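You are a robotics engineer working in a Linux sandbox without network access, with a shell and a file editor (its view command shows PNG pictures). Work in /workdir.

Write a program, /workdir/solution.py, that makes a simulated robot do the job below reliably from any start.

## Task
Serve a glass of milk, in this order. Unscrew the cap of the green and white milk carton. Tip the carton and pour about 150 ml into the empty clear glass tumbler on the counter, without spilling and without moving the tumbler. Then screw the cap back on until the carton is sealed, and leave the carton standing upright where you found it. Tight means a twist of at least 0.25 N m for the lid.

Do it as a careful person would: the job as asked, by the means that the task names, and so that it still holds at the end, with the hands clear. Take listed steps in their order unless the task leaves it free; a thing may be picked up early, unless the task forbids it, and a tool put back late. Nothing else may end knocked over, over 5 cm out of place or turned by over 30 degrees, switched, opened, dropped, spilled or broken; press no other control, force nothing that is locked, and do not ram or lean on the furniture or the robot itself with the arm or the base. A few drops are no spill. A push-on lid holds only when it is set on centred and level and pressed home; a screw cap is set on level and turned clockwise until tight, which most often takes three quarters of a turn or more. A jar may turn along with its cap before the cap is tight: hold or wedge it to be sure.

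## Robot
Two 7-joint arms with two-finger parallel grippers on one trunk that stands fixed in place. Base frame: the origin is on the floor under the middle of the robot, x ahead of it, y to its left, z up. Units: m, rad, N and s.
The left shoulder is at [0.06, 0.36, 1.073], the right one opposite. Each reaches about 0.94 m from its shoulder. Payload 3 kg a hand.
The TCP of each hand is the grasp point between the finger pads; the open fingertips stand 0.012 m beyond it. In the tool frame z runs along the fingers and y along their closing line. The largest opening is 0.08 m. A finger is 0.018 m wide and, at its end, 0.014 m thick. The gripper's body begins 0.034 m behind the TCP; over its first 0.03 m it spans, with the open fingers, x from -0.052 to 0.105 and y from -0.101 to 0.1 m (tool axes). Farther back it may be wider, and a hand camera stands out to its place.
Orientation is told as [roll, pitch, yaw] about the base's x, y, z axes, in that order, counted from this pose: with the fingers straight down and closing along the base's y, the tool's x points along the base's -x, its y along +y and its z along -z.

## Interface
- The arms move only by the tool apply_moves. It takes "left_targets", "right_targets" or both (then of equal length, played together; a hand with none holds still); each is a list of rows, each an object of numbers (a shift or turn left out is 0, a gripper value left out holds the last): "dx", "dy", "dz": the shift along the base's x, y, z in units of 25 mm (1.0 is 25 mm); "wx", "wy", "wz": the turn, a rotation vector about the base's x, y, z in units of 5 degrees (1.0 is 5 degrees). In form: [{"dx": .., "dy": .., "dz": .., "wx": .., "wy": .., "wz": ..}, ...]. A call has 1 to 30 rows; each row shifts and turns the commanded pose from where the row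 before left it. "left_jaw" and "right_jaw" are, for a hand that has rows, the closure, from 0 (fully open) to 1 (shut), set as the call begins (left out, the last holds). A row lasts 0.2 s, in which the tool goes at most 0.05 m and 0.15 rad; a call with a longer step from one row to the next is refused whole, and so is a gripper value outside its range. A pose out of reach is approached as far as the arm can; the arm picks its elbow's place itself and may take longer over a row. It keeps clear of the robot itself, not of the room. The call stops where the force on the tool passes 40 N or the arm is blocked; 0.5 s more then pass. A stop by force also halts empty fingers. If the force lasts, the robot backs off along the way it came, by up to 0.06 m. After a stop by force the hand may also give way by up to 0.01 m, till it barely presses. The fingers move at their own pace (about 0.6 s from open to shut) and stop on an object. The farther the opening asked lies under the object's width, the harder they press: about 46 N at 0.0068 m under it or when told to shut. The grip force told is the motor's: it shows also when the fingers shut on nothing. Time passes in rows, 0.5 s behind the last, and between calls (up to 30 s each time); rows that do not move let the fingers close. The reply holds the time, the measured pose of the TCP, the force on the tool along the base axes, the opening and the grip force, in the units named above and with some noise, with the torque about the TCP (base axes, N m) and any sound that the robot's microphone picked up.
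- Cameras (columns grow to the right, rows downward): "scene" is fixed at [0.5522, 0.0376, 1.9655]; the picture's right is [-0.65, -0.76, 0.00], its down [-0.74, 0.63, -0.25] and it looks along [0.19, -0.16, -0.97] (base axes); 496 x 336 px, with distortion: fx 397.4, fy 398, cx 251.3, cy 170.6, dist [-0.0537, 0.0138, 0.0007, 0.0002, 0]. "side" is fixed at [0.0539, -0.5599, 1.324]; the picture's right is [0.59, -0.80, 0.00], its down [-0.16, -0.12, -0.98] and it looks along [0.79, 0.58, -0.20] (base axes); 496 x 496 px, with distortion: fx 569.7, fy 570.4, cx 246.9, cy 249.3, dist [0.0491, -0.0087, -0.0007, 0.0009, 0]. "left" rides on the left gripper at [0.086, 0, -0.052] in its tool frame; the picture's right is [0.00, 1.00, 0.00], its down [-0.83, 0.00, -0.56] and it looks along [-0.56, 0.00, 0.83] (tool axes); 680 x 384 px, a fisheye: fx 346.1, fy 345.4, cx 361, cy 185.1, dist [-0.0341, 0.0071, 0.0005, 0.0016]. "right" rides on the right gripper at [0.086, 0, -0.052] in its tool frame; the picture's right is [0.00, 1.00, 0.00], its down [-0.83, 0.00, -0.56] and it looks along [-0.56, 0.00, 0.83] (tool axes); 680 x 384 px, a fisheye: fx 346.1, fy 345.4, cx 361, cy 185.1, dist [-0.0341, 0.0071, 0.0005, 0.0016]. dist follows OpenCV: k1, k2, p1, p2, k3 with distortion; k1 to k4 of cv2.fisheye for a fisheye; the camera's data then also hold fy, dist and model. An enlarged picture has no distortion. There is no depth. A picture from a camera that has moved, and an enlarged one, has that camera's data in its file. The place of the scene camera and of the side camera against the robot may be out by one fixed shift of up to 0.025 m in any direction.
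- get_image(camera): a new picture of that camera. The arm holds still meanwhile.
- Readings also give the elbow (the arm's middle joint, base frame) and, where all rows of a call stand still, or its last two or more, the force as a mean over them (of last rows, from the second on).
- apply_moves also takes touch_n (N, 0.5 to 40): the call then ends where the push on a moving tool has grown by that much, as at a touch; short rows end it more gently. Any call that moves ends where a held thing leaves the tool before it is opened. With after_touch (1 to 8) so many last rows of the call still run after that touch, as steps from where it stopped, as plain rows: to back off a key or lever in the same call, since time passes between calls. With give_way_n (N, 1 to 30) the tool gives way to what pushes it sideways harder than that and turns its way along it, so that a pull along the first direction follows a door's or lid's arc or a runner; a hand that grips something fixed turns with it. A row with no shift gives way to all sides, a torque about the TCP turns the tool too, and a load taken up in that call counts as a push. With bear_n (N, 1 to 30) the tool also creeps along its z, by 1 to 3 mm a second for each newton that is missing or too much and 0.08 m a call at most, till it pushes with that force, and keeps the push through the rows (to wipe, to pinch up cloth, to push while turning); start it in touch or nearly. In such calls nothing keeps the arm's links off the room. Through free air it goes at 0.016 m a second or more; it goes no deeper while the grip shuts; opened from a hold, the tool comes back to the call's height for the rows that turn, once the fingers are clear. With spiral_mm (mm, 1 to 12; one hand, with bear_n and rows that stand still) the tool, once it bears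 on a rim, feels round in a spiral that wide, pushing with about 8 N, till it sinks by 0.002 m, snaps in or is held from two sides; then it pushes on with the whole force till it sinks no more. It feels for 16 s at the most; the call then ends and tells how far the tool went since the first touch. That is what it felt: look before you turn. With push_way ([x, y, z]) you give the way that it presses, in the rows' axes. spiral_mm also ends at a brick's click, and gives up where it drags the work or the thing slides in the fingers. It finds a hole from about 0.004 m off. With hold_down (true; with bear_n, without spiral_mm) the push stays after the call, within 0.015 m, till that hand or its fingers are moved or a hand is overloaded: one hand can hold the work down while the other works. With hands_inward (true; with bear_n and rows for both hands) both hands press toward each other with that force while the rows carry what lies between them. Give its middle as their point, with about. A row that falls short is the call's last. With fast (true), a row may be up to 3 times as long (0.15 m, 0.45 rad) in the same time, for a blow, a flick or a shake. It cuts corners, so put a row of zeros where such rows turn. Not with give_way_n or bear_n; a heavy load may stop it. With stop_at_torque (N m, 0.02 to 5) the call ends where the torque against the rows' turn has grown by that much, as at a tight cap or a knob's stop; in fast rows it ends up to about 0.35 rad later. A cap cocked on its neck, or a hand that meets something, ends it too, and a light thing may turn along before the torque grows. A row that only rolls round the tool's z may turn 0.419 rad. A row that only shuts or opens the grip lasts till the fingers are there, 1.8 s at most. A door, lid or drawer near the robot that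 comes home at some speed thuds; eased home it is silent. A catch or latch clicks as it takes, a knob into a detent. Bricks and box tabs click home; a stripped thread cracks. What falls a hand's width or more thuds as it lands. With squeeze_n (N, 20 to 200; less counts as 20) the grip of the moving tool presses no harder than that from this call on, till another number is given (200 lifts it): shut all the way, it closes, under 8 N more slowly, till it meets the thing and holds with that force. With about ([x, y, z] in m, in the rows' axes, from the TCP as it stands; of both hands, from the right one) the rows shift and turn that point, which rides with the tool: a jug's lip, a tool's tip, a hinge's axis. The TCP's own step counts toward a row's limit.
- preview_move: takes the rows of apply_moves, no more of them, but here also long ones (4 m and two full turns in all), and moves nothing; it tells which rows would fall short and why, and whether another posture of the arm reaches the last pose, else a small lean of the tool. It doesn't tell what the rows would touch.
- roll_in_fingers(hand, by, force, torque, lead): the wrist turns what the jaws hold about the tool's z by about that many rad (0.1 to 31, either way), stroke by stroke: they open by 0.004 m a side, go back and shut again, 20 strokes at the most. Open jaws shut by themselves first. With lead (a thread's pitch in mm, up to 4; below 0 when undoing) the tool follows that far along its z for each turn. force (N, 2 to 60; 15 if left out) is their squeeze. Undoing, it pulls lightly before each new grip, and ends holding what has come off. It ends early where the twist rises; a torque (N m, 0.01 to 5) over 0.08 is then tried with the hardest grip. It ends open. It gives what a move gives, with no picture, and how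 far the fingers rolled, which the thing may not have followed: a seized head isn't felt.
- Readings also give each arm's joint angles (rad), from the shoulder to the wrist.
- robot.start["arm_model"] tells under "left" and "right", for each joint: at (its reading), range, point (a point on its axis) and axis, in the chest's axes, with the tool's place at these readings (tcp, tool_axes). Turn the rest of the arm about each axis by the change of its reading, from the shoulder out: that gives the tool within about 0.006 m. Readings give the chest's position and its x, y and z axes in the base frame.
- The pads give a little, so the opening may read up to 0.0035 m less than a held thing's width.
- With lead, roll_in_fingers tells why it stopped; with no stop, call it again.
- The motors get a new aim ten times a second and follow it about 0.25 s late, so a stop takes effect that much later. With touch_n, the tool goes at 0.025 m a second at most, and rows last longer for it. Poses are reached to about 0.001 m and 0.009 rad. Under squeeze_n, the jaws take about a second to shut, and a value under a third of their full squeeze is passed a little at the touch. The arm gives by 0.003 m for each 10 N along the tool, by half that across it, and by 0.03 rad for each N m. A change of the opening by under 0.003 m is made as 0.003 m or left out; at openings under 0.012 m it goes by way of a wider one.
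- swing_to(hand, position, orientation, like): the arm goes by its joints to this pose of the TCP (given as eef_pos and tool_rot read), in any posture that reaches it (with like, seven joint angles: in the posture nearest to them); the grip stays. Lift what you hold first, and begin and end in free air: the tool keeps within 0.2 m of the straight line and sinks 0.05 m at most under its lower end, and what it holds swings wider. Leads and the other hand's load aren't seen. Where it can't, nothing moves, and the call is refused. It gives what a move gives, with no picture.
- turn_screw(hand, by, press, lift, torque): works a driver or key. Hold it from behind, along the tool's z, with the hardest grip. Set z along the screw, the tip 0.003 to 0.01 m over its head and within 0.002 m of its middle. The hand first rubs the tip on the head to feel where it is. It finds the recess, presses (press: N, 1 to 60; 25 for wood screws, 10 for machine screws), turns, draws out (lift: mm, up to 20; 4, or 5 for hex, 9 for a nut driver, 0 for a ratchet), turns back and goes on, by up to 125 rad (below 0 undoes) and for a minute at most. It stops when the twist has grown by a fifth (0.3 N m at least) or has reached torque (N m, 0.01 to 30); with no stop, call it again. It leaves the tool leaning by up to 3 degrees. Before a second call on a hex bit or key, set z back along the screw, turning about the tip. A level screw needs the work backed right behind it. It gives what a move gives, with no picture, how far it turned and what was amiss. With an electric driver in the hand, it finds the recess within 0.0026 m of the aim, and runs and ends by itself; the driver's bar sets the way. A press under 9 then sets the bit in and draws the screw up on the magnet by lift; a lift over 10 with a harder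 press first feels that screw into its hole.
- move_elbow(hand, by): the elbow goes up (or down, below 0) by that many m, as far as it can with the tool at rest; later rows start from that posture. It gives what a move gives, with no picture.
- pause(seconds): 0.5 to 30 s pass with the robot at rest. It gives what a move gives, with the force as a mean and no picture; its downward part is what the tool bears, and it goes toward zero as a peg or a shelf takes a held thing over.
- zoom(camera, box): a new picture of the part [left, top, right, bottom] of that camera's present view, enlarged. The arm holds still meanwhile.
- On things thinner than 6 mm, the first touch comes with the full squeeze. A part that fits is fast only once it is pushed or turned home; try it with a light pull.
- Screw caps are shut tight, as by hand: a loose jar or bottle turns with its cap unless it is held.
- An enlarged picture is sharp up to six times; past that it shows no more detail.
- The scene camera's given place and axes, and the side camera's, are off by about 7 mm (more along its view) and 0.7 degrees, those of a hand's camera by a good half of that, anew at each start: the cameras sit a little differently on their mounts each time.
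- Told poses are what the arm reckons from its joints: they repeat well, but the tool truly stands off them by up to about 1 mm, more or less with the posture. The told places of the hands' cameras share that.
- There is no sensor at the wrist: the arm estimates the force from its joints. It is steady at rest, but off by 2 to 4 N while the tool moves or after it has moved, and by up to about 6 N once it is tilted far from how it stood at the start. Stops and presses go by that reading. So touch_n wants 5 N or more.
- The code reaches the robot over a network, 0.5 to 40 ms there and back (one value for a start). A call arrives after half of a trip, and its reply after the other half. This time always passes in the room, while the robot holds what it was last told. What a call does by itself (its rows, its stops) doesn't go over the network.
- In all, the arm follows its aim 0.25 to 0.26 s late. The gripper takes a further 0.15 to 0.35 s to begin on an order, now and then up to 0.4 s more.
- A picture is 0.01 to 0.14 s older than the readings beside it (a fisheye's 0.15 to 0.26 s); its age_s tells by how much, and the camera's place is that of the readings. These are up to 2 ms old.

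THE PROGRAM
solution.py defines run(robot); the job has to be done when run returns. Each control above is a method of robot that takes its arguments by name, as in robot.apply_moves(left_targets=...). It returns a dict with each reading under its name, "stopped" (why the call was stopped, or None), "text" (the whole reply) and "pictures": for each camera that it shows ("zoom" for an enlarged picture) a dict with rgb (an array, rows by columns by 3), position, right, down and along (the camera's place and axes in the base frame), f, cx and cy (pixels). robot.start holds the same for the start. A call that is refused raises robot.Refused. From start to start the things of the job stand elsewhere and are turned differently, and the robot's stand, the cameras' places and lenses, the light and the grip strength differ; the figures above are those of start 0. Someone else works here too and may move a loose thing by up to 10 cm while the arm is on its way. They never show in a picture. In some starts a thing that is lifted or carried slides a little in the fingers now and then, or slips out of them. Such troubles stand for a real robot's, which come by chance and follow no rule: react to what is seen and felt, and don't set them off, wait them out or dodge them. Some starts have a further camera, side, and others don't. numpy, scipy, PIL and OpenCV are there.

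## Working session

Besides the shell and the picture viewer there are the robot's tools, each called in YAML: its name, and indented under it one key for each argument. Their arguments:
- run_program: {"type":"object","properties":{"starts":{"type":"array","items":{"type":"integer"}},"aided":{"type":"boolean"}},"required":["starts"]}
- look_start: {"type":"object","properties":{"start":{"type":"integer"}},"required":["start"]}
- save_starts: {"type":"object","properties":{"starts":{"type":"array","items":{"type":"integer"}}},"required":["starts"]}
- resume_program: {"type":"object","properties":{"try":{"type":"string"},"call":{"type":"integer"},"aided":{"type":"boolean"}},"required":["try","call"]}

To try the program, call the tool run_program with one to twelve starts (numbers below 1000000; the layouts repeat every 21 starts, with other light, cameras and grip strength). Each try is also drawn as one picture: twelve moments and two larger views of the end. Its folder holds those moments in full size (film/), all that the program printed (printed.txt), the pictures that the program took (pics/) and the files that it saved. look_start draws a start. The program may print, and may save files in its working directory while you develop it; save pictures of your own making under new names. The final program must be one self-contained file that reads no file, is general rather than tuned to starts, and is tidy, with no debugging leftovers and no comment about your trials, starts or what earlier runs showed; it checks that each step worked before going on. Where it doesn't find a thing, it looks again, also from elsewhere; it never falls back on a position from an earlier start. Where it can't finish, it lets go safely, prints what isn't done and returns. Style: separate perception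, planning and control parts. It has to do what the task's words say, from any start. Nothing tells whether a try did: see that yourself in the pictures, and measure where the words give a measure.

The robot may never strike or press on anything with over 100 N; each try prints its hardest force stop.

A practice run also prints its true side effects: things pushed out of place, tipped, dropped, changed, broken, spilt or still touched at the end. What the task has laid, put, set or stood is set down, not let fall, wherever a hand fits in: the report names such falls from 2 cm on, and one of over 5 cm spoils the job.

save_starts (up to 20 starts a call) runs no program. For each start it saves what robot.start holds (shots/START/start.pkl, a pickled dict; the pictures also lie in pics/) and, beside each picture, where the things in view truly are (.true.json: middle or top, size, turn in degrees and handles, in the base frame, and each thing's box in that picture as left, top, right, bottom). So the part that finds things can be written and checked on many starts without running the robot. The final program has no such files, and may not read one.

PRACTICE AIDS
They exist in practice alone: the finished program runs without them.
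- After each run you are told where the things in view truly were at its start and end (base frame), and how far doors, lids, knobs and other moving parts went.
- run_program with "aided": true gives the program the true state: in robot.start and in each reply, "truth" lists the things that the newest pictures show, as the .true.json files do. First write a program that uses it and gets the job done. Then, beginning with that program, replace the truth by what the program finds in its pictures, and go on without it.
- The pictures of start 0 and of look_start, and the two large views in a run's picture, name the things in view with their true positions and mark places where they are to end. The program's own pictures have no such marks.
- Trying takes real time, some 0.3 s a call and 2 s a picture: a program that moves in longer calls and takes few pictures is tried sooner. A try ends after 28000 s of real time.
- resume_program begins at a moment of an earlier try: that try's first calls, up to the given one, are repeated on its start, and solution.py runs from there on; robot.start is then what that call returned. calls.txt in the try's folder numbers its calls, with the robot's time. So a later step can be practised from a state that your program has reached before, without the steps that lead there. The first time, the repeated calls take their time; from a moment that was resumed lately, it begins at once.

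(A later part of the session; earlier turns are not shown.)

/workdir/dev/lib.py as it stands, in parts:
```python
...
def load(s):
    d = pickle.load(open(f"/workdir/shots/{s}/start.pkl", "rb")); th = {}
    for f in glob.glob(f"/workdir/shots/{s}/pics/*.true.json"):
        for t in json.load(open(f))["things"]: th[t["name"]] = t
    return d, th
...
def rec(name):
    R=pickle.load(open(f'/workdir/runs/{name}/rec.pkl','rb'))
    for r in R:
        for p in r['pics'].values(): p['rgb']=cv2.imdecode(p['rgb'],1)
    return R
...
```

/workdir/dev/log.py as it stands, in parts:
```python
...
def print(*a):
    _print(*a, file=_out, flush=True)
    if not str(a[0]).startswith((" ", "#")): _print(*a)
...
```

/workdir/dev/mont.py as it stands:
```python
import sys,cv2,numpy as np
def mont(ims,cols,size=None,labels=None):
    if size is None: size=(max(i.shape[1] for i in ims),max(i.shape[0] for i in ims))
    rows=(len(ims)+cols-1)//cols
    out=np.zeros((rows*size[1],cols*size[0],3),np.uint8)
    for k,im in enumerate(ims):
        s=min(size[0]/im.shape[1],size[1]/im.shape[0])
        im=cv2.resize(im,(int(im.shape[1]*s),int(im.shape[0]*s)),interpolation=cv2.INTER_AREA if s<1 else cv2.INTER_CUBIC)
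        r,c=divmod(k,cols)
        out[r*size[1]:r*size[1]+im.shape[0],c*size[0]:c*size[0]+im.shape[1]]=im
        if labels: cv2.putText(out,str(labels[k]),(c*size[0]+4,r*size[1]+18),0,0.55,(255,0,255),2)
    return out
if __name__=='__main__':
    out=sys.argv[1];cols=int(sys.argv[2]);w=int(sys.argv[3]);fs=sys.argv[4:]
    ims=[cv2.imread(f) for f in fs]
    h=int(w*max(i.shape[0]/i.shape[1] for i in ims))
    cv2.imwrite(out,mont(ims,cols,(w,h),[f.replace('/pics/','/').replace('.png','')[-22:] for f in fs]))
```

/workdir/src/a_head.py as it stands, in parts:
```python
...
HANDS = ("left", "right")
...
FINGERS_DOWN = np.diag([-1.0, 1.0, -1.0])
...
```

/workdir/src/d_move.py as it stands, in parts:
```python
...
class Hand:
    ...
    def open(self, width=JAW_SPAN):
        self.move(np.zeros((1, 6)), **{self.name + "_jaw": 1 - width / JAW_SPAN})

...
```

```bash
cd /workdir && cat /tmp/t28.out; echo; cat runs/013_start33/log.txt | cut -c1-200 | head -30; echo; cut -c1-220 runs/013_start25/log.txt | head -90
```

```text
0 0.75 carton [0.918 0.048] -23 glass [ 0.887 -0.138] hold None staged [('left', np.float64(1.5)), None]
5 0.75 carton [0.903 0.024] -42 glass [ 0.825 -0.275] hold (np.float64(2.2), 'left', -42, 0.14) staged [('left', np.float64(2.8)), None]
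7 0.75 carton [0.916 0.092] 44 glass [ 0.817 -0.206] hold (np.float64(3.1), 'left', -46, 0.14) staged [('left', np.float64(0.8)), ('right', np.float64(1.1))]
13 0.75 carton [0.91  0.101] -19 glass [ 0.822 -0.268] hold None staged [('left', np.float64(2.0)), None]
15 0.75 carton [ 0.904 -0.02 ] -37 glass [ 0.791 -0.13 ] hold (np.float64(3.3), 'right', 53, 0.153) staged [('left', np.float64(0.8)), None]
22 0.75 carton [0.928 0.111] 20 glass [ 0.902 -0.276] hold (np.float64(3.5), 'left', 20, 0.14) staged [None, ('right', np.float64(4.4))]
23 0.65 carton [ 0.756 -0.002] -16 glass [ 0.734 -0.272] hold (np.float64(0.1), 'right', -16, 0.14) staged [None, None]
26 0.75 carton [0.867 0.055] -27 glass [ 0.809 -0.135] hold (np.float64(2.5), 'right', 63, 0.153) staged [('left', np.float64(0.8)), None]
28 0.7 carton [0.864 0.089] 29 glass [ 0.74  -0.276] hold (np.float64(2.3), 'left', 29, 0.14) staged [None, None]
32 0.75 carton [0.926 0.141] -15 glass [ 0.879 -0.058] hold None staged [('left', np.float64(1.1)), None]
40 0.7 carton [0.837 0.135] -28 glass [ 0.743 -0.097] hold (np.float64(3.4), 'right', 62, 0.153) staged [('left', np.float64(0.7)), ('right', np.float64(0.8))]
44 0.75 carton [ 0.826 -0.004] 39 glass [ 0.921 -0.245] hold (np.float64(0.2), 'left', -51, 0.14) staged [None, None]
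48 0.65 carton [0.789 0.082] 4 glass [ 0.728 -0.284] hold (np.float64(0.7), 'left', 4, 0.14) staged [None, None]
50 0.75 carton [0.907 0.032] -37 glass [ 0.921 -0.224] hold (np.float64(2.7), 'left', -37, 0.14) staged [None, None]
55 0.75 carton [0.895 0.073] -3 glass [ 0.918 -0.271] hold (np.float64(1.3), 'left', -3, 0.14) staged [None, ('right', np.float64(4.1))]
62 0.7 carton [0.845 0.093] -27 glass [ 0.775 -0.096] hold (np.float64(3.7), 'right', 63, 0.153) staged [('left', np.float64(0.7)), ('right', np.float64(0.9))]
66 0.75 carton [0.917 0.096] -7 glass [ 0.859 -0.251] hold (np.float64(4.4), 'left', -7, 0.14) staged [None, ('right', np.float64(1.4))]
73 0.75 carton [ 0.832 -0.04 ] 12 glass [ 0.923 -0.228] hold (np.float64(0.1), 'left', 12, 0.14) staged [None, None]
76 0.7 carton [0.878 0.067] 21 glass [ 0.836 -0.268] hold (np.float64(3.5), 'left', 21, 0.14) staged [None, None]
78 0.75 carton [0.918 0.025] 25 glass [ 0.902 -0.186] hold (np.float64(5.5), 'left', 25, 0.153) staged [None, ('right', np.float64(2.0))]
79 0.65 carton [0.7  0.13] -45 glass [ 0.69  -0.266] hold (np.float64(0.1), 'left', -45, 0.14) staged [None, ('right', np.float64(2.1))]
87 0.7 carton [0.782 0.131] 31 glass [ 0.735 -0.277] hold (np.float64(0.1), 'left', -59, 0.14) staged [None, None]
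89 0.75 carton [0.898 0.08 ] -36 glass [ 0.788 -0.139] hold (np.float64(2.1), 'left', -36, 0.153) staged [('left', np.float64(0.8)), None]
91 0.75 carton [0.917 0.103] -34 glass [ 0.826 -0.056] hold (np.float64(3.0), 'left', -34, 0.14) staged [('left', np.float64(0.8)), None]
96 0.75 carton [0.893 0.033] -23 glass [ 0.854 -0.141] hold (np.float64(5.0), 'right', 67, 0.153) staged [('left', np.float64(0.8)), ('right', np.float64(1.0))]
100 0.75 carton [0.874 0.095] -22 glass [ 0.912 -0.097] hold (np.float64(4.2), 'right', 68, 0.153) staged [('left', np.float64(2.0)), None]
115 0.7 carton [0.825 0.031] 42 glass [ 0.85 -0.29] hold (np.float64(0.9), 'left', 42, 0.14) staged [None, ('right', np.float64(3.0))]

 [0 0.0] > open_carton
  [0 0.0] > take_carton
   [0 0.0] > survey
    [25 49.2] calibrate 2448 spots [ 0.8 -1.7 -3.3 -1.1 -6.  -0.5] [ 1.4  0.7 -3.1 -1.  -4.5  4.9] (5.2s)
    [25 49.2] find_carton [ 0.8564  0.026  -0.7896] q=0.59 err [ 1.4 -0. ] milk carton [0.855, 0.026, 1.016] y-46.0 t0 (0.7s)
    [25 49.2] find_glass [ 0.8337 -0.1391  0.9   ] m=3.31 err [ 0.7 -0.1] (0.6s)
    [25 49.2] find_edge 0.702 
   [25 49.2] plan None (3.7s)
   [25 49.2] ! take_carton Trouble('no way to hold the carton is found')
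  [25 49.2] ! open_carton Trouble('no way to hold the carton is found')
 [25 49.2] > recover
 [25 49.2] > open_carton
  [25 49.2] > take_carton
   [25 49.2] > survey
    [50 105.2] calibrate 2442 spots [ 0.8 -1.7 -2.8 -1.3 -6.8 -0. ] [ 1.  -0.  -2.2  0.  -4.6  5.2] (4.4s)
    [50 105.2] find_carton [ 0.8563  0.0264 -0.7921] q=0.61 err [1.3 0.4] milk carton [0.855, 0.026, 1.016] y-46.0 t0 (0.6s)
    [50 105.2] find_glass [ 0.8337 -0.1384  0.9   ] m=3.25 err [0.7 0.6] (0.5s)
    [50 105.2] find_edge 0.702 
   [50 105.2] plan None (3.3s)
   [50 105.2] ! take_carton Trouble('no way to hold the carton is found')
  [50 105.2] ! open_carton Trouble('no way to hold the carton is found')
 [50 105.2] > recover
 [50 105.2] > open_carton
  [50 105.2] > take_carton
   [50 105.2] > survey
    [75 160.1] calibrate 2442 spots [ 1.  -2.3 -2.6 -1.2 -6.9  0.2] [ 1.1  0.2 -2.1 -1.  -5.   6. ] (4.8s)
    [75 160.1] find_carton [ 0.8562  0.0261 -0.7911] q=0.60 err [1.2 0.1] milk carton [0.855, 0.026, 1.016] y-46.0 t0 (0.5s)
    [75 160.1] find_glass [ 0.8334 -0.1386  0.9   ] m=3.46 err [0.4 0.4] (0.5s)
    [75 160.1] find_edge 0.700 
   [75 160.1] plan None (3.5s)

 [0 0.0] > open_carton
  [0 0.0] > take_carton
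   [0 0.0] > survey
    [25 49.0] calibrate 1698 spots [ 0.4  0.7 -0.2 -5.9 -1.7 -0.6] [-0.8  1.5 -4.9  3.1 -1.6  0.6] (5.2s)
    [25 49.0] find_carton [ 0.8231 -0.0928 -0.1736] q=0.55 err [ 0.1 -0.8] milk carton [0.823, -0.092, 1.016] y81.0 t0 (0.6s)
    [25 49.0] find_glass [ 0.6915 -0.0151  0.9   ] m=5.12 err [ 0.5 -0.1] (0.8s)
    [25 49.0] find_edge 0.652 
   [25 49.0] plan right cost 4.38 neck 0.080 yaw -10 work [ 0.58   -0.06    1.073  -0.1736] cap_yaw -0.68 (2.7s)
   [26 64.4] > reach_carton
    [27 64.4] carton_unmoved True  
    [29 66.8] carton_seen_at True milk carton [0.823, -0.092, 1.016] y81.0 t0 
    [30 66.8] carton_unmoved True  
    [32 68.6] carton_unmoved True  
   [34 72.7] shut right 0.066 47.9 
  [35 72.7] > carry
   [37 74.2] update q=0.30 [-16.2   1.5] 4.2 milk carton [0.822, -0.093, 1.017] y80.0 t0 
   [37 74.2] ! carry Slipped('what the right hand held has slipped')
  [37 74.2] ! open_carton Slipped('what the right hand held has slipped')
 [37 74.2] > recover
  [44 80.5] > set_down
   [45 83.2] apply_moves STOP: stopped in row 11 (right hand): the force on the tool changed by as much as was asked; the commanded pose now 
   [45 83.2] lower right ends [ 0.1  0.6 20.4] F [ 1.6  1.3 -3.2] 
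 [50 93.4] > open_carton
  [50 93.4] > take_carton
   [50 93.4] > survey
    [75 139.1] calibrate 2015 spots [ 0.3  0.9 -0.3 -6.9 -1.9 -1.1] [-0.9  1.3 -4.3  3.9 -1.4  1.1] (4.5s)
    [75 139.1] find_carton [ 0.8216 -0.0919 -0.1931] q=0.58 err [-0.4 -0.9] milk carton [0.822, -0.091, 1.016] y80.0 t0 (0.6s)
    [75 139.1] find_glass [ 0.6913 -0.0152  0.9   ] m=4.99 err [ 0.3 -0.2] (0.6s)
    [75 139.1] find_edge 0.650 
   [75 139.1] plan right cost 4.47 neck 0.080 yaw -11 work [ 0.58   -0.06    1.073  -0.1931] cap_yaw -0.68 (2.1s)
   [76 151.0] > reach_carton
    [77 151.0] carton_unmoved True  
    [79 153.5] carton_seen_at True milk carton [0.822, -0.091, 1.016] y80.0 t0 
    [80 153.5] carton_unmoved True  
    [82 155.4] carton_unmoved True  
   [84 159.2] shut right 0.0657 49.1 
  [85 159.2] > carry
   [87 160.7] update q=1.00 [-0.  0.] -0.0 milk carton [0.821, -0.092, 1.036] y80.0 t0 
   [88 163.1] MISS right [0.5 1.8 3.7] [ 0.7966 -0.1409  1.073  -0.1931  1.5708  3.1416] [ 1.08   0.635 -0.848  1.731 -2.18   0.592 -0.333]
   [89 163.1] update q=0.21 [-6.6 -3.2] -10.8 milk carton [0.803, -0.136, 1.018] y79.0 t4 (0.3s)
   [89 163.1] ! carry Slipped('what the right hand held has slipped')
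  [89 163.1] ! open_carton Slipped('what the right hand held has slipped')
 [89 163.1] > recover
  [96 170.1] > set_down
   [97 172.6] apply_moves STOP: stopped in row 10 (right hand): the force on the tool changed by as much as was asked; the commanded pose now 
   [97 172.6] lower right ends [ 0.  -0.  23.6] F [ 3.4  0.3 -1.3] 
 [102 182.9] > open_carton
  [102 182.9] > take_carton
   [102 182.9] > survey
    [127 228.9] calibrate 1942 spots [ 0.7  1.2 -1.  -6.4 -2.8 -0.9] [-0.9  1.2 -5.2  4.2 -1.8  1.5] (4.7s)
    [127 228.9] find_carton [ 0.8161 -0.0803  0.1492] q=0.58 err [ 0.1 -1.3] milk carton [0.816, -0.079, 1.016] y99.0 t0 (0.5s)
    [127 228.9] find_glass [ 0.691  -0.0153  0.9   ] m=4.97 err [ 0.  -0.3] (0.5s)
    [127 228.9] find_edge 0.650 
   [127 228.9] plan left cost 2.89 neck 0.093 yaw 9 work [ 0.58   -0.02    1.06    0.1492] cap_yaw 0.58 (2.0s)
   [128 240.8] > reach_carton
    [129 240.8] carton_unmoved True  
    [131 243.2] carton_seen_at True milk carton [0.816, -0.079, 1.016] y99.0 t0 
    [132 243.2] carton_unmoved True  
    [134 245.1] carton_unmoved True  
    [135 247.4] apply_moves STOP: stopped in row 8 (left hand): the force on the tool passed its limit at 40 N (the readings are from after the 
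    [135 247.4] apply_moves text: stops so far: 1, the hardest at 40 N
    [135 247.4] ! reach_carton Trouble('the left hand was stopped in row 8 (left hand): the force on the tool passed its limit at 40 N (the readings are from after the stop); the co
   [135 247.4] ! take_carton Trouble('the left hand was stopped in row 8 (left hand): the force on the tool passed its limit at 40 N (the readings are from after the stop); the co
  [135 247.4] ! open_carton Trouble('the left hand was stopped in row 8 (left hand): the force on the tool passed its limit at 40 N (the readings are from after the stop); the co
 [135 247.4] > recover
Not done: unscrew the cap (the left hand was stopped in row 8 (left hand): the force on the tool passed its limit at 40 N (the readings are from after the stop); the commanded pose is now the measured one).
 [141 256.6] > pour
  [141 256.6] ! pour Trouble('the carton is shut')
 [141 256.6] > recover
 [147 261.1] > pour
  [147 261.1] ! pour Trouble('the carton is shut')
 [147 261.1] > recover
 [153 265.5] > pour
  [153 265.5] ! pour Trouble('the carton is shut')
 [153 265.5] > recover
Not done: pour the milk (the carton is shut).
 [159 270.0] > close_carton
 [159 270.0] > put_back
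  [159 270.0] > take_carton
   [159 270.0] > survey
    [184 315.9] calibrate 2015 spots [ 0.4  0.3 -0.8 -7.8 -2.4 -0.4] [-1.2  1.5 -4.2  4.  -0.8  2.9] (4.8s)
    [184 315.9] find_carton [ 0.8271 -0.0804  0.0962] q=0.55 err [-0.9 -0.4] milk carton [0.828, -0.08, 1.016] y95.0 t0 (0.7s)
    [184 315.9] find_glass [ 0.6911 -0.0149  0.9   ] m=4.68 err [0.1 0.1] (0.6s)
    [184 315.9] find_edge 0.650 
   [184 315.9] plan left cost 3.76 neck 0.093 yaw 6 work [ 0.58   -0.02    1.06    0.0962] cap_yaw 0.58 (2.6s)
   [185 327.9] > reach_carton
    [186 327.9] carton_unmoved True  
    [188 330.3] carton_seen_at True milk carton [0.828, -0.08, 1.016] y95.0 t0 
    [189 330.3] carton_unmoved True  
    [191 332.2] carton_unmoved True  
```

View /workdir/runs/013_start25/film.png

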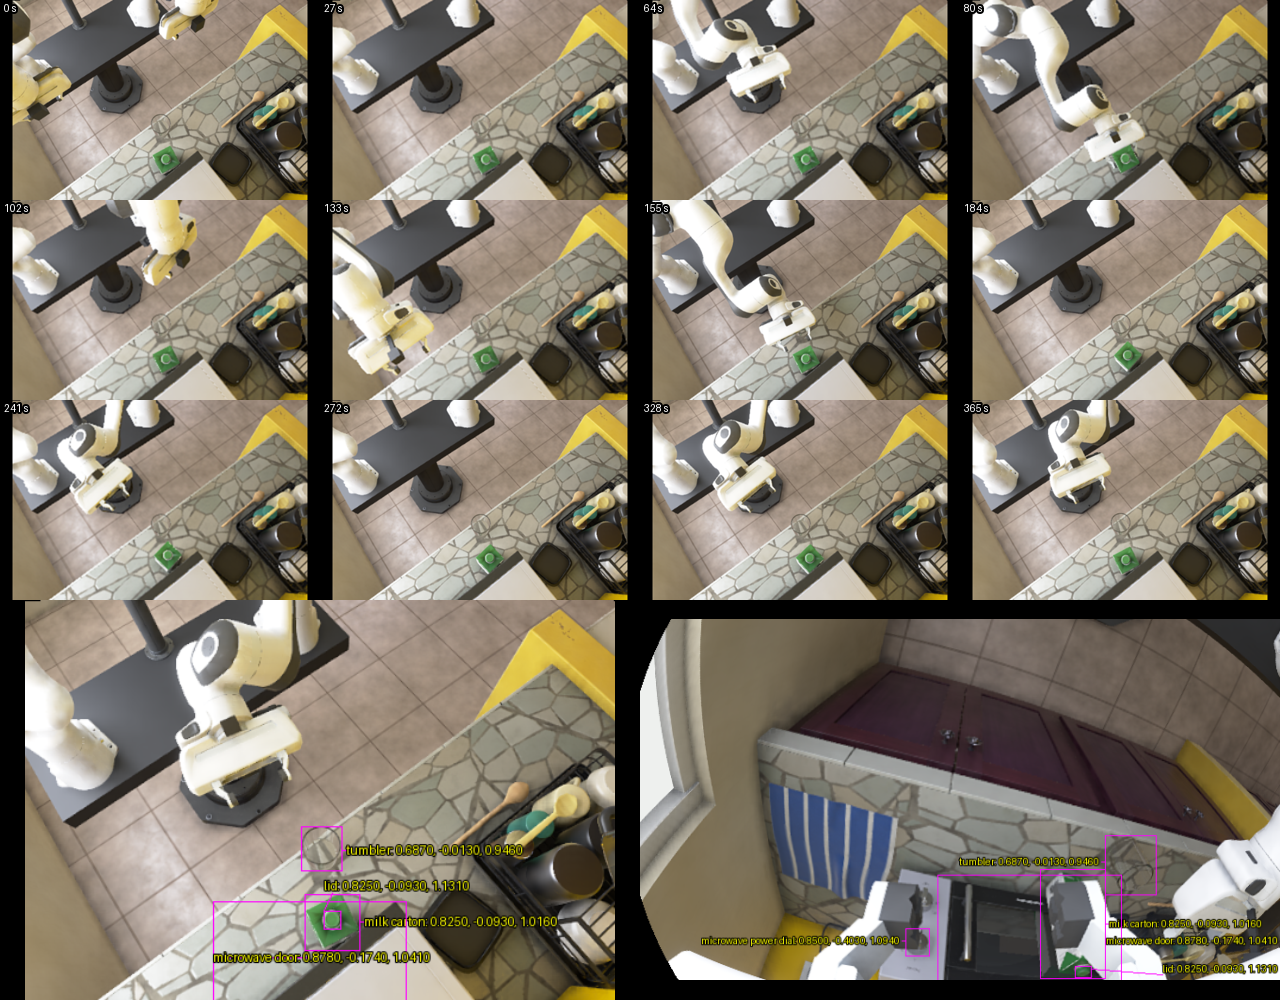

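```bash
cd /workdir/dev && cat > t29.py <<'E'
from lib import *
R=rec(sys.argv[1]); a,b=int(sys.argv[2]),int(sys.argv[3]); h=sys.argv[4]
for r in R:
    if a<=r['n']<=b:
        p=r['rep']; T={t['name']:t for t in p.get('truth') or []}; c=T.get('milk carton')
        kw=r['kw']; k={x:(len(v) if x.endswith('targets') else v) for x,v in kw.items() if x not in('like','position','orientation')}
        print(r['n'],r['name'][:6],r['tag'].split('/')[-1],f"{p.get('clock',0):.1f}",k,np.array(p.get(h+'_eef_pos',0)),np.array(p.get(h+'_contact_force',0)),p.get(h+'_width'),c and (c['centre'],c['yaw'],c['tilt']))
E
python t29.py 013_start25 33 50 right | cut -c1-220; python t29.py 013_start25 83 103 right | cut -c1-220; cd ..; grep -h "update" runs/013_start2[2367]/log.txt | awk '{$1="";print}' | cut -c1-100 | awk 'NR%3==0'
```

```text
33 apply_ reach_carton 71.0 {'right_targets': 9} [ 0.818 -0.093  1.053] [-0.3  1.5  3. ] 0.0801 ([0.823, -0.092, 1.016], 81.0, 0)
34 apply_ take_carton 72.7 {'right_targets': 1, 'right_jaw': 1.0} [ 0.817 -0.092  1.054] [0.3 1.5 3.3] 0.066 ([0.823, -0.092, 1.017], 80.0, 0)
35 get_im take_carton 0.0 {'camera': 'right'} 0 0 None ([0.823, -0.092, 1.017], 80.0, 0)
36 apply_ carry 74.2 {'right_targets': 4} [ 0.819 -0.093  1.073] [ 1.1  0.8 -1.1] 0.0657 ([0.822, -0.093, 1.016], 80.0, 0)
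37 get_im carry 0.0 {'camera': 'right'} 0 0 None ([0.822, -0.093, 1.017], 80.0, 0)
38 apply_ recover 75.6 {'left_targets': 1, 'left_jaw': 0.4375} [ 0.819 -0.093  1.073] [ 1.1  0.5 -3.8] 0.0657 ([0.822, -0.093, 1.017], 80.0, 0)
39 apply_ recover 76.3 {'left_targets': 1} [ 0.819 -0.093  1.073] [ 1.6  1.1 -4.1] 0.0657 ([0.822, -0.093, 1.017], 80.0, 0)
40 apply_ recover 77.1 {'left_targets': 1} [ 0.819 -0.093  1.073] [ 1.5  0.9 -3.7] 0.0657 ([0.822, -0.093, 1.017], 80.0, 0)
41 apply_ recover 78.2 {'right_targets': 3} [ 0.819 -0.092  1.094] [ 0.6  0.5 -8. ] 0.0657 ([0.822, -0.092, 1.037], 80.0, 0)
42 apply_ recover 79.0 {'right_targets': 1} [ 0.817 -0.092  1.095] [ 2.2 -1.4 -6.2] 0.0657 ([0.82, -0.093, 1.038], 80.0, 0)
43 apply_ recover 79.7 {'right_targets': 1} [ 0.818 -0.093  1.096] [ 2.6 -0.7 -6.9] 0.0657 ([0.821, -0.093, 1.039], 80.0, 0)
44 apply_ recover 80.5 {'right_targets': 1} [ 0.818 -0.091  1.094] [ 1.6  2.  -7.4] 0.0657 ([0.821, -0.092, 1.037], 80.0, 0)
45 apply_ set_down 83.2 {'right_targets': 19, 'touch_n': 6} [ 0.818 -0.091  1.073] [ 1.6  1.3 -3.2] 0.0657 ([0.821, -0.092, 1.017], 80.0, 0)
46 apply_ set_down 84.1 {'right_targets': 1, 'right_jaw': 0.0} [ 0.818 -0.091  1.074] [0.9 0.5 1.4] 0.0798 ([0.822, -0.091, 1.016], 80.0, 0)
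47 apply_ set_down 86.9 {'right_targets': 11} [ 0.689 -0.07   1.053] [0.3 1.5 2.8] 0.0798 ([0.822, -0.091, 1.016], 80.0, 0)
48 apply_ recover 87.6 {'right_targets': 1, 'right_jaw': 0.0} [ 0.69  -0.07   1.053] [0.1 1.5 2.8] 0.0798 ([0.822, -0.091, 1.016], 80.0, 0)
49 apply_ recover 89.6 {'right_targets': 7} [ 0.69  -0.069  1.214] [2.6 1.3 1.5] 0.0798 ([0.822, -0.091, 1.016], 80.0, 0)
50 swing_ recover 93.4 {'hand': 'right'} [ 0.419 -0.419  1.32 ] [ 0.8 -2.3  1.7] 0.0798 ([0.822, -0.091, 1.016], 80.0, 0)
83 apply_ reach_carton 157.8 {'right_targets': 9} [ 0.817 -0.091  1.053] [-0.9  1.2  3.1] 0.0798 ([0.822, -0.091, 1.016], 80.0, 0)
84 apply_ take_carton 159.2 {'right_targets': 1, 'right_jaw': 1.0} [ 0.817 -0.09   1.053] [0.8 2.7 2.8] 0.0657 ([0.822, -0.091, 1.017], 80.0, 0)
85 get_im take_carton 0.0 {'camera': 'right'} 0 0 None ([0.822, -0.091, 1.017], 80.0, 0)
86 apply_ carry 160.7 {'right_targets': 4} [ 0.817 -0.091  1.073] [-0.4  1.  -7.6] 0.0657 ([0.821, -0.092, 1.036], 80.0, 0)
87 get_im carry 0.0 {'camera': 'right'} 0 0 None ([0.821, -0.092, 1.036], 80.0, 0)
88 apply_ carry 163.1 {'right_targets': 6} [ 0.797 -0.139  1.077] [0.9 5.3 7.5] 0.0663 ([0.803, -0.136, 1.018], 79.0, 4)
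89 get_im carry 0.0 {'camera': 'right'} 0 0 None ([0.803, -0.136, 1.018], 79.0, 4)
90 apply_ recover 164.2 {'left_targets': 1, 'left_jaw': 0.4375} [ 0.797 -0.139  1.077] [0.9 5.3 7.5] 0.0663 ([0.803, -0.136, 1.018], 79.0, 4)
91 apply_ recover 164.9 {'left_targets': 1} [ 0.797 -0.139  1.077] [0.9 5.3 7.1] 0.0663 ([0.803, -0.136, 1.018], 79.0, 4)
92 apply_ recover 165.7 {'left_targets': 1} [ 0.797 -0.139  1.077] [0.9 5.3 7.6] 0.0663 ([0.803, -0.136, 1.018], 79.0, 4)
93 apply_ recover 166.8 {'right_targets': 3} [ 0.796 -0.143  1.09 ] [ 0.8  1.5 -8.1] 0.0663 ([0.801, -0.142, 1.031], 78.0, 2)
94 apply_ recover 167.6 {'right_targets': 1} [ 0.796 -0.141  1.096] [ 1.4 -0.9 -8.3] 0.0663 ([0.802, -0.139, 1.037], 79.0, 3)
95 apply_ recover 168.3 {'right_targets': 1} [ 0.797 -0.141  1.094] [ 2.5  0.4 -4.5] 0.0663 ([0.802, -0.139, 1.035], 79.0, 3)
96 apply_ recover 170.1 {'right_targets': 6} [ 0.818 -0.093  1.095] [ 0.2  0.4 -6.1] 0.0663 ([0.823, -0.091, 1.036], 80.0, 3)
97 apply_ set_down 172.6 {'right_targets': 19, 'touch_n': 6} [ 0.818 -0.092  1.077] [ 3.4  0.3 -1.3] 0.0663 ([0.824, -0.09, 1.018], 80.0, 3)
98 apply_ set_down 174.2 {'right_targets': 1, 'right_jaw': 0.0} [ 0.818 -0.092  1.077] [2.9 2.5 4.4] 0.0801 ([0.824, -0.086, 1.017], 80.0, 1)
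99 apply_ set_down 176.9 {'right_targets': 11} [ 0.691 -0.071  1.052] [2.5 0.7 2.2] 0.0801 ([0.816, -0.079, 1.016], 99.0, 0)
100 apply_ recover 177.7 {'right_targets': 1, 'right_jaw': 0.0} [ 0.691 -0.07   1.053] [2.  0.  1.6] 0.0801 ([0.816, -0.079, 1.016], 99.0, 0)
101 apply_ recover 179.6 {'right_targets': 7} [ 0.69  -0.07   1.213] [0.7 1.7 0.6] 0.0801 ([0.816, -0.079, 1.016], 99.0, 0)
102 swing_ recover 182.9 {'hand': 'right'} [ 0.419 -0.42   1.321] [ 0.8 -1.7  0. ] 0.0801 ([0.816, -0.079, 1.016], 99.0, 0)
103 apply_ survey 183.7 {'left_targets': 1} [ 0.42 -0.42  1.32] [ 1.4 -1.2  0.5] 0.0801 ([0.816, -0.079, 1.016], 99.0, 0)
 74.7] update q=0.92 [-3.1 1. ] -1.2 milk carton [0.583, 0.048, 1.036] y-105.0 t0
 92.2] update q=0.91 [-3.5 1.4] -2.9 milk carton [0.582, -0.061, 1.036] y-106.0 t2
 169.0] update q=0.89 [-4. 1.9] -5.4 milk carton [0.669, -0.235, 1.035] y-130.0 t1
 177.1] update q=0.80 [-3.9 2.2] -5.1 milk carton [0.652, -0.254, 1.012] y-130.0 t65 (0.4s)
 202.3] update q=0.89 [-3.9 2.1] -5.3 milk carton [0.669, -0.235, 1.036] y-130.0 t1
 237.8] update q=0.88 [-4.2 1.9] -5.5 milk carton [0.582, -0.061, 1.036] y-106.0 t1
 295.9] update q=0.83 [-3.8 2.3] -6.3 milk carton [0.581, -0.06, 1.036] y-105.0 t1 (0.3s)
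 70.2] update q=0.99 [-0. -0.] -0.0 milk carton [0.724, -0.02, 1.036] y15.0 t0
 78.7] update q=0.99 [-0. 0.] -0.0 milk carton [0.585, -0.018, 1.036] y15.0 t0
 158.0] update q=0.96 [-0.2 0.2] 0.1 milk carton [0.746, -0.069, 1.036] y20.0 t0
 166.3] update q=0.94 [-0.1 0.2] 0.2 milk carton [0.736, -0.046, 1.012] y20.0 t65
 174.2] update q=0.93 [-0.1 0.3] 0.2 milk carton [0.735, -0.04, 1.025] y20.0 t80
 198.0] update q=0.95 [-0.2 0.2] 0.0 milk carton [0.584, -0.069, 1.036] y20.0 t0
 239.1] update q=0.94 [-0.3 0.3] 0.1 milk carton [0.585, -0.019, 1.035] y15.0 t0
 346.3] update q=0.92 [-0.3 0.3] -0.4 milk carton [0.585, -0.019, 1.036] y15.0 t1
 68.5] update q=0.99 [-0. -0.] -0.0 milk carton [0.81, 0.069, 1.036] y-107.0 t0
 76.3] update q=0.97 [-0. 0.] 0.0 milk carton [0.586, -0.061, 1.037] y-107.0 t0
 153.9] update q=0.97 [-0.1 -0.2] 0.2 milk carton [0.586, -0.243, 1.037] y-120.0 t0 (0.3s)
 161.2] update q=0.95 [-0.2 -0.3] 0.1 milk carton [0.722, -0.258, 1.034] y-120.0 t36
 170.8] update q=0.87 [-0. -0.2] 0.2 milk carton [0.715, -0.269, 1.022] y-120.0 t78
 194.3] update q=0.95 [-0.2 -0.1] 0.2 milk carton [0.73, -0.242, 1.037] y-120.0 t0
 231.4] update q=0.90 [-0.4 -0.3] 0.1 milk carton [0.585, -0.061, 1.036] y-107.0 t0
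 302.9] update q=0.90 [-0.4 -0.3] 0.1 milk carton [0.585, -0.061, 1.034] y-107.0 t0
 354.0] update q=0.91 [-0.3 -0.2] 0.1 milk carton [0.809, 0.069, 1.037] y-107.0 t0
 77.3] update q=0.98 [-0. 0.] 0.0 milk carton [0.583, 0.055, 1.037] y-171.0 t0
 92.5] update q=0.99 [-0. 0.] 0.0 milk carton [0.582, -0.019, 1.036] y-171.0 t0
 169.8] update q=0.91 [0.2 0.4] 0.8 milk carton [0.899, -0.013, 1.042] y-170.0 t18
 180.2] update q=0.93 [-0. -0.] 0.3 milk carton [0.894, 0.006, 1.017] y-169.0 t73 (0.3s)
 209.9] update q=0.92 [-0.1 -0. ] 0.3 milk carton [0.9, -0.023, 1.037] y-170.0 t1
 246.7] update q=0.86 [0.3 0.5] 1.0 milk carton [0.582, -0.019, 1.036] y-171.0 t1
 312.3] update q=0.89 [-0.1 0. ] 0.4 milk carton [0.582, -0.019, 1.036] y-171.0 t1
```

```bash
cd /workdir; for d in runs/011_* runs/012_* runs/013_*; do echo "== $d: $(grep -h 'update' $d/log.txt | sed -E 's/.*\] update q=([0-9.]+) (\[[^]]*\]) ([-0-9.]+).*/\2\3/' | tail -1) $(grep -c 'left the tool' $d/log.txt) $(grep -c Slipped $d/log.txt)"; done; grep -h -B6 -A6 -m1 -E "left the tool|Slipped" runs/011_*/log.txt | cut -c1-200; ls runs/011_start9
```

```text
== runs/011_start12:  0 0
== runs/011_start2:  0 0
== runs/011_start5:  0 0
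== runs/011_start9:  0 0
== runs/012_start12: [0.5 0.7]4.8 0 2
== runs/012_start2: [-13.7   1. ]-3.0 0 2
== runs/012_start5: [-10.7   1.4]3.9 0 2
== runs/012_start9: [-1.4  0.9]-4.7 0 0
== runs/013_start22: [-3.8  2.3]-6.3 0 0
== runs/013_start23: [-0.4  0.2]-0.4 0 0
== runs/013_start25: [-0.3 -0. ]-0.2 0 4
== runs/013_start26: [-0.3 -0.2]0.1 0 0
== runs/013_start27: [-0.1 -0.1]0.3 0 0
== runs/013_start33:  0 0
calls.txt
film
film.png
log.txt
pics
printed.txt
rec.pkl
solution.py
```

```bash
cd /workdir; for s in 2 5 9 12; do echo == $s; cut -c1-170 runs/011_start$s/log.txt | head -48; done
```

```text
== 2
 [0 0.0] > open_carton
  [0 0.0] > take_carton
   [0 0.0] > survey
    [10 11.6] REFUSED apply_moves row 3 steps farther than a row can; nothing moved
    [10 11.6] ! survey Refused('row 3 steps farther than a row can; nothing moved')
   [10 11.6] ! take_carton Refused('row 3 steps farther than a row can; nothing moved')
  [10 11.6] ! open_carton Refused('row 3 steps farther than a row can; nothing moved')
 [10 11.6] > recover
 [10 11.6] > open_carton
  [10 11.6] > take_carton
   [10 11.6] > survey
    [20 22.7] REFUSED apply_moves row 3 steps farther than a row can; nothing moved
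    [20 22.7] ! survey Refused('row 3 steps farther than a row can; nothing moved')
   [20 22.7] ! take_carton Refused('row 3 steps farther than a row can; nothing moved')
  [20 22.7] ! open_carton Refused('row 3 steps farther than a row can; nothing moved')
 [20 22.7] > recover
 [20 22.7] > open_carton
  [20 22.7] > take_carton
   [20 22.7] > survey
    [30 33.5] REFUSED apply_moves row 3 steps farther than a row can; nothing moved
    [30 33.5] ! survey Refused('row 3 steps farther than a row can; nothing moved')
   [30 33.5] ! take_carton Refused('row 3 steps farther than a row can; nothing moved')
  [30 33.5] ! open_carton Refused('row 3 steps farther than a row can; nothing moved')
 [30 33.5] > recover
Not done: unscrew the cap (row 3 steps farther than a row can; nothing moved).
 [30 33.5] > pour
  [30 33.5] ! pour Trouble('the carton is shut')
 [30 33.5] > recover
 [30 33.5] > pour
  [30 33.5] ! pour Trouble('the carton is shut')
 [30 33.5] > recover
 [30 33.5] > pour
  [30 33.5] ! pour Trouble('the carton is shut')
 [30 33.5] > recover
Not done: pour the milk (the carton is shut).
 [30 33.5] > close_carton
 [30 33.5] > put_back
 [30 33.5] end
== 5
 [0 0.0] > open_carton
  [0 0.0] > take_carton
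   [0 0.0] > survey
    [10 11.7] REFUSED apply_moves row 3 steps farther than a row can; nothing moved
    [10 11.7] ! survey Refused('row 3 steps farther than a row can; nothing moved')
   [10 11.7] ! take_carton Refused('row 3 steps farther than a row can; nothing moved')
  [10 11.7] ! open_carton Refused('row 3 steps farther than a row can; nothing moved')
 [10 11.7] > recover
 [10 11.7] > open_carton
  [10 11.7] > take_carton
   [10 11.7] > survey
    [20 23.1] REFUSED apply_moves row 3 steps farther than a row can; nothing moved
    [20 23.1] ! survey Refused('row 3 steps farther than a row can; nothing moved')
   [20 23.1] ! take_carton Refused('row 3 steps farther than a row can; nothing moved')
  [20 23.1] ! open_carton Refused('row 3 steps farther than a row can; nothing moved')
 [20 23.1] > recover
 [20 23.1] > open_carton
  [20 23.1] > take_carton
   [20 23.1] > survey
    [30 34.3] REFUSED apply_moves row 3 steps farther than a row can; nothing moved
    [30 34.3] ! survey Refused('row 3 steps farther than a row can; nothing moved')
   [30 34.3] ! take_carton Refused('row 3 steps farther than a row can; nothing moved')
  [30 34.3] ! open_carton Refused('row 3 steps farther than a row can; nothing moved')
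 [30 34.3] > recover
Not done: unscrew the cap (row 3 steps farther than a row can; nothing moved).
 [30 34.3] > pour
  [30 34.3] ! pour Trouble('the carton is shut')
 [30 34.3] > recover
 [30 34.3] > pour
  [30 34.3] ! pour Trouble('the carton is shut')
 [30 34.3] > recover
 [30 34.3] > pour
  [30 34.3] ! pour Trouble('the carton is shut')
 [30 34.3] > recover
Not done: pour the milk (the carton is shut).
 [30 34.3] > close_carton
 [30 34.3] > put_back
 [30 34.3] end
== 9
 [0 0.0] > open_carton
  [0 0.0] > take_carton
   [0 0.0] > survey
    [10 10.9] REFUSED apply_moves row 3 steps farther than a row can; nothing moved
    [10 10.9] ! survey Refused('row 3 steps farther than a row can; nothing moved')
   [10 10.9] ! take_carton Refused('row 3 steps farther than a row can; nothing moved')
  [10 10.9] ! open_carton Refused('row 3 steps farther than a row can; nothing moved')
 [10 10.9] > recover
 [10 10.9] > open_carton
  [10 10.9] > take_carton
   [10 10.9] > survey
    [20 21.9] REFUSED apply_moves row 3 steps farther than a row can; nothing moved
    [20 21.9] ! survey Refused('row 3 steps farther than a row can; nothing moved')
   [20 21.9] ! take_carton Refused('row 3 steps farther than a row can; nothing moved')
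  [20 21.9] ! open_carton Refused('row 3 steps farther than a row can; nothing moved')
 [20 21.9] > recover
 [20 21.9] > open_carton
  [20 21.9] > take_carton
   [20 21.9] > survey
    [30 32.6] REFUSED apply_moves row 3 steps farther than a row can; nothing moved
    [30 32.6] ! survey Refused('row 3 steps farther than a row can; nothing moved')
   [30 32.6] ! take_carton Refused('row 3 steps farther than a row can; nothing moved')
  [30 32.6] ! open_carton Refused('row 3 steps farther than a row can; nothing moved')
 [30 32.6] > recover
Not done: unscrew the cap (row 3 steps farther than a row can; nothing moved).
 [30 32.6] > pour
  [30 32.6] ! pour Trouble('the carton is shut')
 [30 32.6] > recover
 [30 32.6] > pour
  [30 32.6] ! pour Trouble('the carton is shut')
 [30 32.6] > recover
 [30 32.6] > pour
  [30 32.6] ! pour Trouble('the carton is shut')
 [30 32.6] > recover
Not done: pour the milk (the carton is shut).
 [30 32.6] > close_carton
 [30 32.6] > put_back
 [30 32.6] end
== 12
 [0 0.0] > open_carton
  [0 0.0] > take_carton
   [0 0.0] > survey
    [10 11.9] REFUSED apply_moves row 3 steps farther than a row can; nothing moved
    [10 11.9] ! survey Refused('row 3 steps farther than a row can; nothing moved')
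   [10 11.9] ! take_carton Refused('row 3 steps farther than a row can; nothing moved')
  [10 11.9] ! open_carton Refused('row 3 steps farther than a row can; nothing moved')
 [10 11.9] > recover
 [10 11.9] > open_carton
  [10 11.9] > take_carton
   [10 11.9] > survey
    [20 22.8] REFUSED apply_moves row 3 steps farther than a row can; nothing moved
    [20 22.8] ! survey Refused('row 3 steps farther than a row can; nothing moved')
   [20 22.8] ! take_carton Refused('row 3 steps farther than a row can; nothing moved')
  [20 22.8] ! open_carton Refused('row 3 steps farther than a row can; nothing moved')
 [20 22.8] > recover
 [20 22.8] > open_carton
  [20 22.8] > take_carton
   [20 22.8] > survey
    [30 33.5] REFUSED apply_moves row 3 steps farther than a row can; nothing moved
    [30 33.5] ! survey Refused('row 3 steps farther than a row can; nothing moved')
   [30 33.5] ! take_carton Refused('row 3 steps farther than a row can; nothing moved')
  [30 33.5] ! open_carton Refused('row 3 steps farther than a row can; nothing moved')
 [30 33.5] > recover
Not done: unscrew the cap (row 3 steps farther than a row can; nothing moved).
 [30 33.5] > pour
  [30 33.5] ! pour Trouble('the carton is shut')
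 [30 33.5] > recover
 [30 33.5] > pour
  [30 33.5] ! pour Trouble('the carton is shut')
 [30 33.5] > recover
 [30 33.5] > pour
  [30 33.5] ! pour Trouble('the carton is shut')
 [30 33.5] > recover
Not done: pour the milk (the carton is shut).
 [30 33.5] > close_carton
 [30 33.5] > put_back
 [30 33.5] end
```

```bash
cd /workdir; grep -l -r "left the tool" runs/*/*.txt; grep -h "left the tool" runs/*/*.txt | cut -c1-250 | head; cd dev; cat > t30.py <<'E'
from lib import *
import os
for d in sorted(glob.glob('/workdir/runs/*')):
    if not os.path.exists(d+'/rec.pkl') or '011_' in d: continue
    R=pickle.load(open(d+'/rec.pkl','rb')); prev=None; ev=[]; t0=None; held=0; lift=None
    for r in R:
        p=r['rep']; T={t['name']:t for t in p.get('truth') or []}; c=T.get('milk carton')
        if 'left_width' not in p or c is None: continue
        hs=[h for h in HANDS if .063<p[h+'_width']<.07 and p[h+'_finger_force']>15]
        if not hs: prev=None; continue
        h=hs[0]; M=Rotation.from_euler('xyz',p[h+'_tool_rot']).as_matrix()@FINGERS_DOWN; rel=(np.array(c['centre'])-p[h+'_eef_pos'])@M
        if prev is None: t0=p['clock']
        elif np.linalg.norm(rel-prev)>.0025: ev.append(f"#{r['n']} +{p['clock']-t0:.0f}s {r['tag'].split('/')[-1][:8]} {np.round((rel-prev)*1000).astype(int)}")
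        prev=rel; held=p['clock']-t0
    print(os.path.basename(d),f'held {held:.0f}s',' | '.join(ev)[:420])
E
python t30.py
```

```text
runs/007_start9/log.txt
#54 t=116.1 apply_moves STOP: stopped in row 4 (left hand): the held thing left the tool; the commanded pose is now the measured one
#59 t=125.8 apply_moves STOP: stopped in row 9 (right hand): the held thing left the tool; the commanded pose is now the measured one
006_start1 held 210s 
006_start2 held 196s 
007_start0 held 165s 
007_start12 held 164s 
007_start14 held 119s 
007_start17 held 164s 
007_start19 held 160s 
007_start21 held 160s 
007_start3 held 169s 
007_start4 held 164s 
007_start5 held 177s #36 +9s held [-3  0  0]
007_start6 held 160s 
007_start7 held 157s 
007_start9 held 76s #32 +4s held [-20   3   8] | #34 +7s held [-1 -2  2] | #56 +73s glass [-3  0 -2] | #57 +76s glass [ -4   3 -18]
008_start14 held 49s 
009_start14 held 118s 
010_start14 held 54s 
012_start12 held 187s #185 +184s park_cap [ 4 -2  4]
012_start2 held 186s #171 +183s park_cap [ 5 -2  1]
012_start5 held 184s #71 +87s carry [-3  0  0] | #156 +182s park_cap [4 2 3]
012_start9 held 241s 
013_start22 held 236s #36 +1s carry [-4  0 -1]
013_start23 held 286s 
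013_start25 held 22s #36 +2s carry [-21   1  -3] | #88 +4s carry [-22  -3   1]
013_start26 held 290s 
013_start27 held 252s 
013_start33 held 0s 
```

```bash
cd /workdir/dev; python t29.py 007_start9 27 36 right | cut -c1-200;  python t29.py 007_start9 48 60 right | cut -c1-200; echo; python t29.py 007_start9 48 56 left | cut -c1-200; grep -n "#5[0-9]" ../runs/007_start9/log.txt | cut -c1-200
```

```text
27 apply_ standoff 45.3 {'right_targets': 9} [ 0.739 -0.106  1.039] [-2.1  8.8  3.4] 0.0801 ([0.743, -0.109, 1.016], -36.0, 0)
28 apply_ standoff 47.0 {'right_targets': 1, 'right_jaw': 1.0} [ 0.739 -0.106  1.04 ] [-2.1  7.7  5. ] 0.0665 ([0.743, -0.109, 1.016], -36.0, 0)
29 get_im held 0.0 {'camera': 'right'} 0 0 None ([0.743, -0.109, 1.016], -36.0, 0)
30 apply_ held 48.6 {'right_targets': 4} [ 0.739 -0.106  1.059] [-3.4  5.8 -5.9] 0.0665 ([0.743, -0.109, 1.035], -36.0, 1)
31 get_im held 0.0 {'camera': 'right'} 0 0 None ([0.743, -0.109, 1.035], -36.0, 1)
32 apply_ held 50.8 {'right_targets': 6} [ 0.719 -0.057  1.062] [-2.2  1.6  4.7] 0.0677 ([0.728, -0.067, 1.018], -39.0, 3)
33 get_im held 0.0 {'camera': 'right'} 0 0 None ([0.728, -0.067, 1.018], -39.0, 3)
34 apply_ held 53.6 {'right_targets': 11} [ 0.579 -0.055  1.056] [-1.5  5.2  0.3] 0.0666 ([0.591, -0.064, 1.01], -37.0, 4)
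35 get_im held 0.0 {'camera': 'right'} 0 0 None ([0.591, -0.064, 1.01], -37.0, 4)
36 apply_ held 54.7 {'right_targets': 3} [ 0.58  -0.059  1.06 ] [-1.7  7.5  1.7] 0.0666 ([0.592, -0.068, 1.015], -37.0, 5)
48 apply_ neck 104.0 {'left_targets': 22} [ 0.58  -0.059  1.059] [-1.7  5.2  0.5] 0.0665 ([0.591, -0.067, 1.013], -36.0, 2)
49 get_im neck 0.0 {'camera': 'left'} 0 0 None ([0.591, -0.067, 1.013], -36.0, 2)
50 apply_ neck 105.3 {'left_targets': 4} [ 0.58  -0.059  1.059] [-1.7  4.7  1.1] 0.0665 ([0.591, -0.067, 1.013], -36.0, 2)
51 apply_ neck 109.9 {'left_targets': 20} [ 0.58  -0.059  1.059] [-2.5  8.7 -0.1] 0.0665 ([0.591, -0.067, 1.013], -36.0, 2)
52 apply_ neck 114.8 {'left_targets': 22} [ 0.58  -0.06   1.059] [-2.6  6.8  1.7] 0.0665 ([0.591, -0.067, 1.013], -36.0, 2)
53 get_im glass 0.0 {'camera': 'left'} 0 0 None ([0.591, -0.067, 1.013], -36.0, 2)
54 apply_ glass 116.1 {'left_targets': 7} [ 0.58  -0.059  1.059] [-2.1  8.   1.2] 0.0665 ([0.591, -0.067, 1.013], -36.0, 2)
55 get_im glass 0.0 {'camera': 'left'} 0 0 None ([0.591, -0.067, 1.013], -36.0, 2)
56 apply_ glass 120.3 {'right_targets': 18} [ 0.58  -0.314  1.058] [-2.   7.   2.6] 0.0661 ([0.588, -0.321, 1.009], -40.0, 1)
57 apply_ glass 123.5 {'right_targets': 17} [ 0.737 -0.31   1.056] [-7.4  5.7  2.1] 0.067 ([0.722, -0.309, 1.005], -44.0, 36)
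58 get_im glass 0.0 {'camera': 'left'} 0 0 None ([0.722, -0.309, 1.005], -44.0, 36)
59 apply_ glass 125.8 {'right_targets': 10} [ 0.8   -0.316  1.063] [-2.6  5.6  3.8] 0.0 ([0.761, -0.331, 0.938], -108.0, 90)
60 apply_ glass 128.0 {'right_targets': 8} [ 0.803 -0.316  1.053] [-2.1  5.5  2.6] 0.0 ([0.761, -0.331, 0.938], -108.0, 90)

48 apply_ neck 104.0 {'left_targets': 22} [ 0.587 -0.066  1.179] [-2.3 -0.8  1.6] 0.0258 ([0.591, -0.067, 1.013], -36.0, 2)
49 get_im neck 0.0 {'camera': 'left'} 0 0 None ([0.591, -0.067, 1.013], -36.0, 2)
50 apply_ neck 105.3 {'left_targets': 4} [ 0.588 -0.065  1.219] [-1.2 -0.4  1.9] 0.0258 ([0.591, -0.067, 1.013], -36.0, 2)
51 apply_ neck 109.9 {'left_targets': 20} [0.42  0.421 1.32 ] [-1.7 -0.1 -0.2] 0.0258 ([0.591, -0.067, 1.013], -36.0, 2)
52 apply_ neck 114.8 {'left_targets': 22} [ 0.772 -0.023  1.208] [-2.4 -2.1  1.5] 0.0258 ([0.591, -0.067, 1.013], -36.0, 2)
53 get_im glass 0.0 {'camera': 'left'} 0 0 None ([0.591, -0.067, 1.013], -36.0, 2)
54 apply_ glass 116.1 {'left_targets': 7} [ 0.781 -0.043  1.159] [-2.3 -0.4  1.8] 0.0 ([0.591, -0.067, 1.013], -36.0, 2)
55 get_im glass 0.0 {'camera': 'left'} 0 0 None ([0.591, -0.067, 1.013], -36.0, 2)
56 apply_ glass 120.3 {'right_targets': 18} [ 0.781 -0.043  1.159] [-2.2 -1.3  0.8] 0.0 ([0.588, -0.321, 1.009], -40.0, 1)
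22:#54 t=116.1 apply_moves STOP: stopped in row 4 (left hand): the held thing left the tool; the commanded pose is now the measured one
23:#54 apply_moves text: heard: thud
25:#57 t=123.5 apply_moves STOP: stopped in row 14 (right hand): the force on the tool passed its limit at 40 N (the readings are from after the stop); the commanded pose is now the measured one
26:#57 apply_moves text: stops so far: 1, the hardest at 40 N
28:#59 t=125.8 apply_moves STOP: stopped in row 9 (right hand): the held thing left the tool; the commanded pose is now the measured one
29:#59 apply_moves text: stops so far: 1, the hardest at 40 N
```

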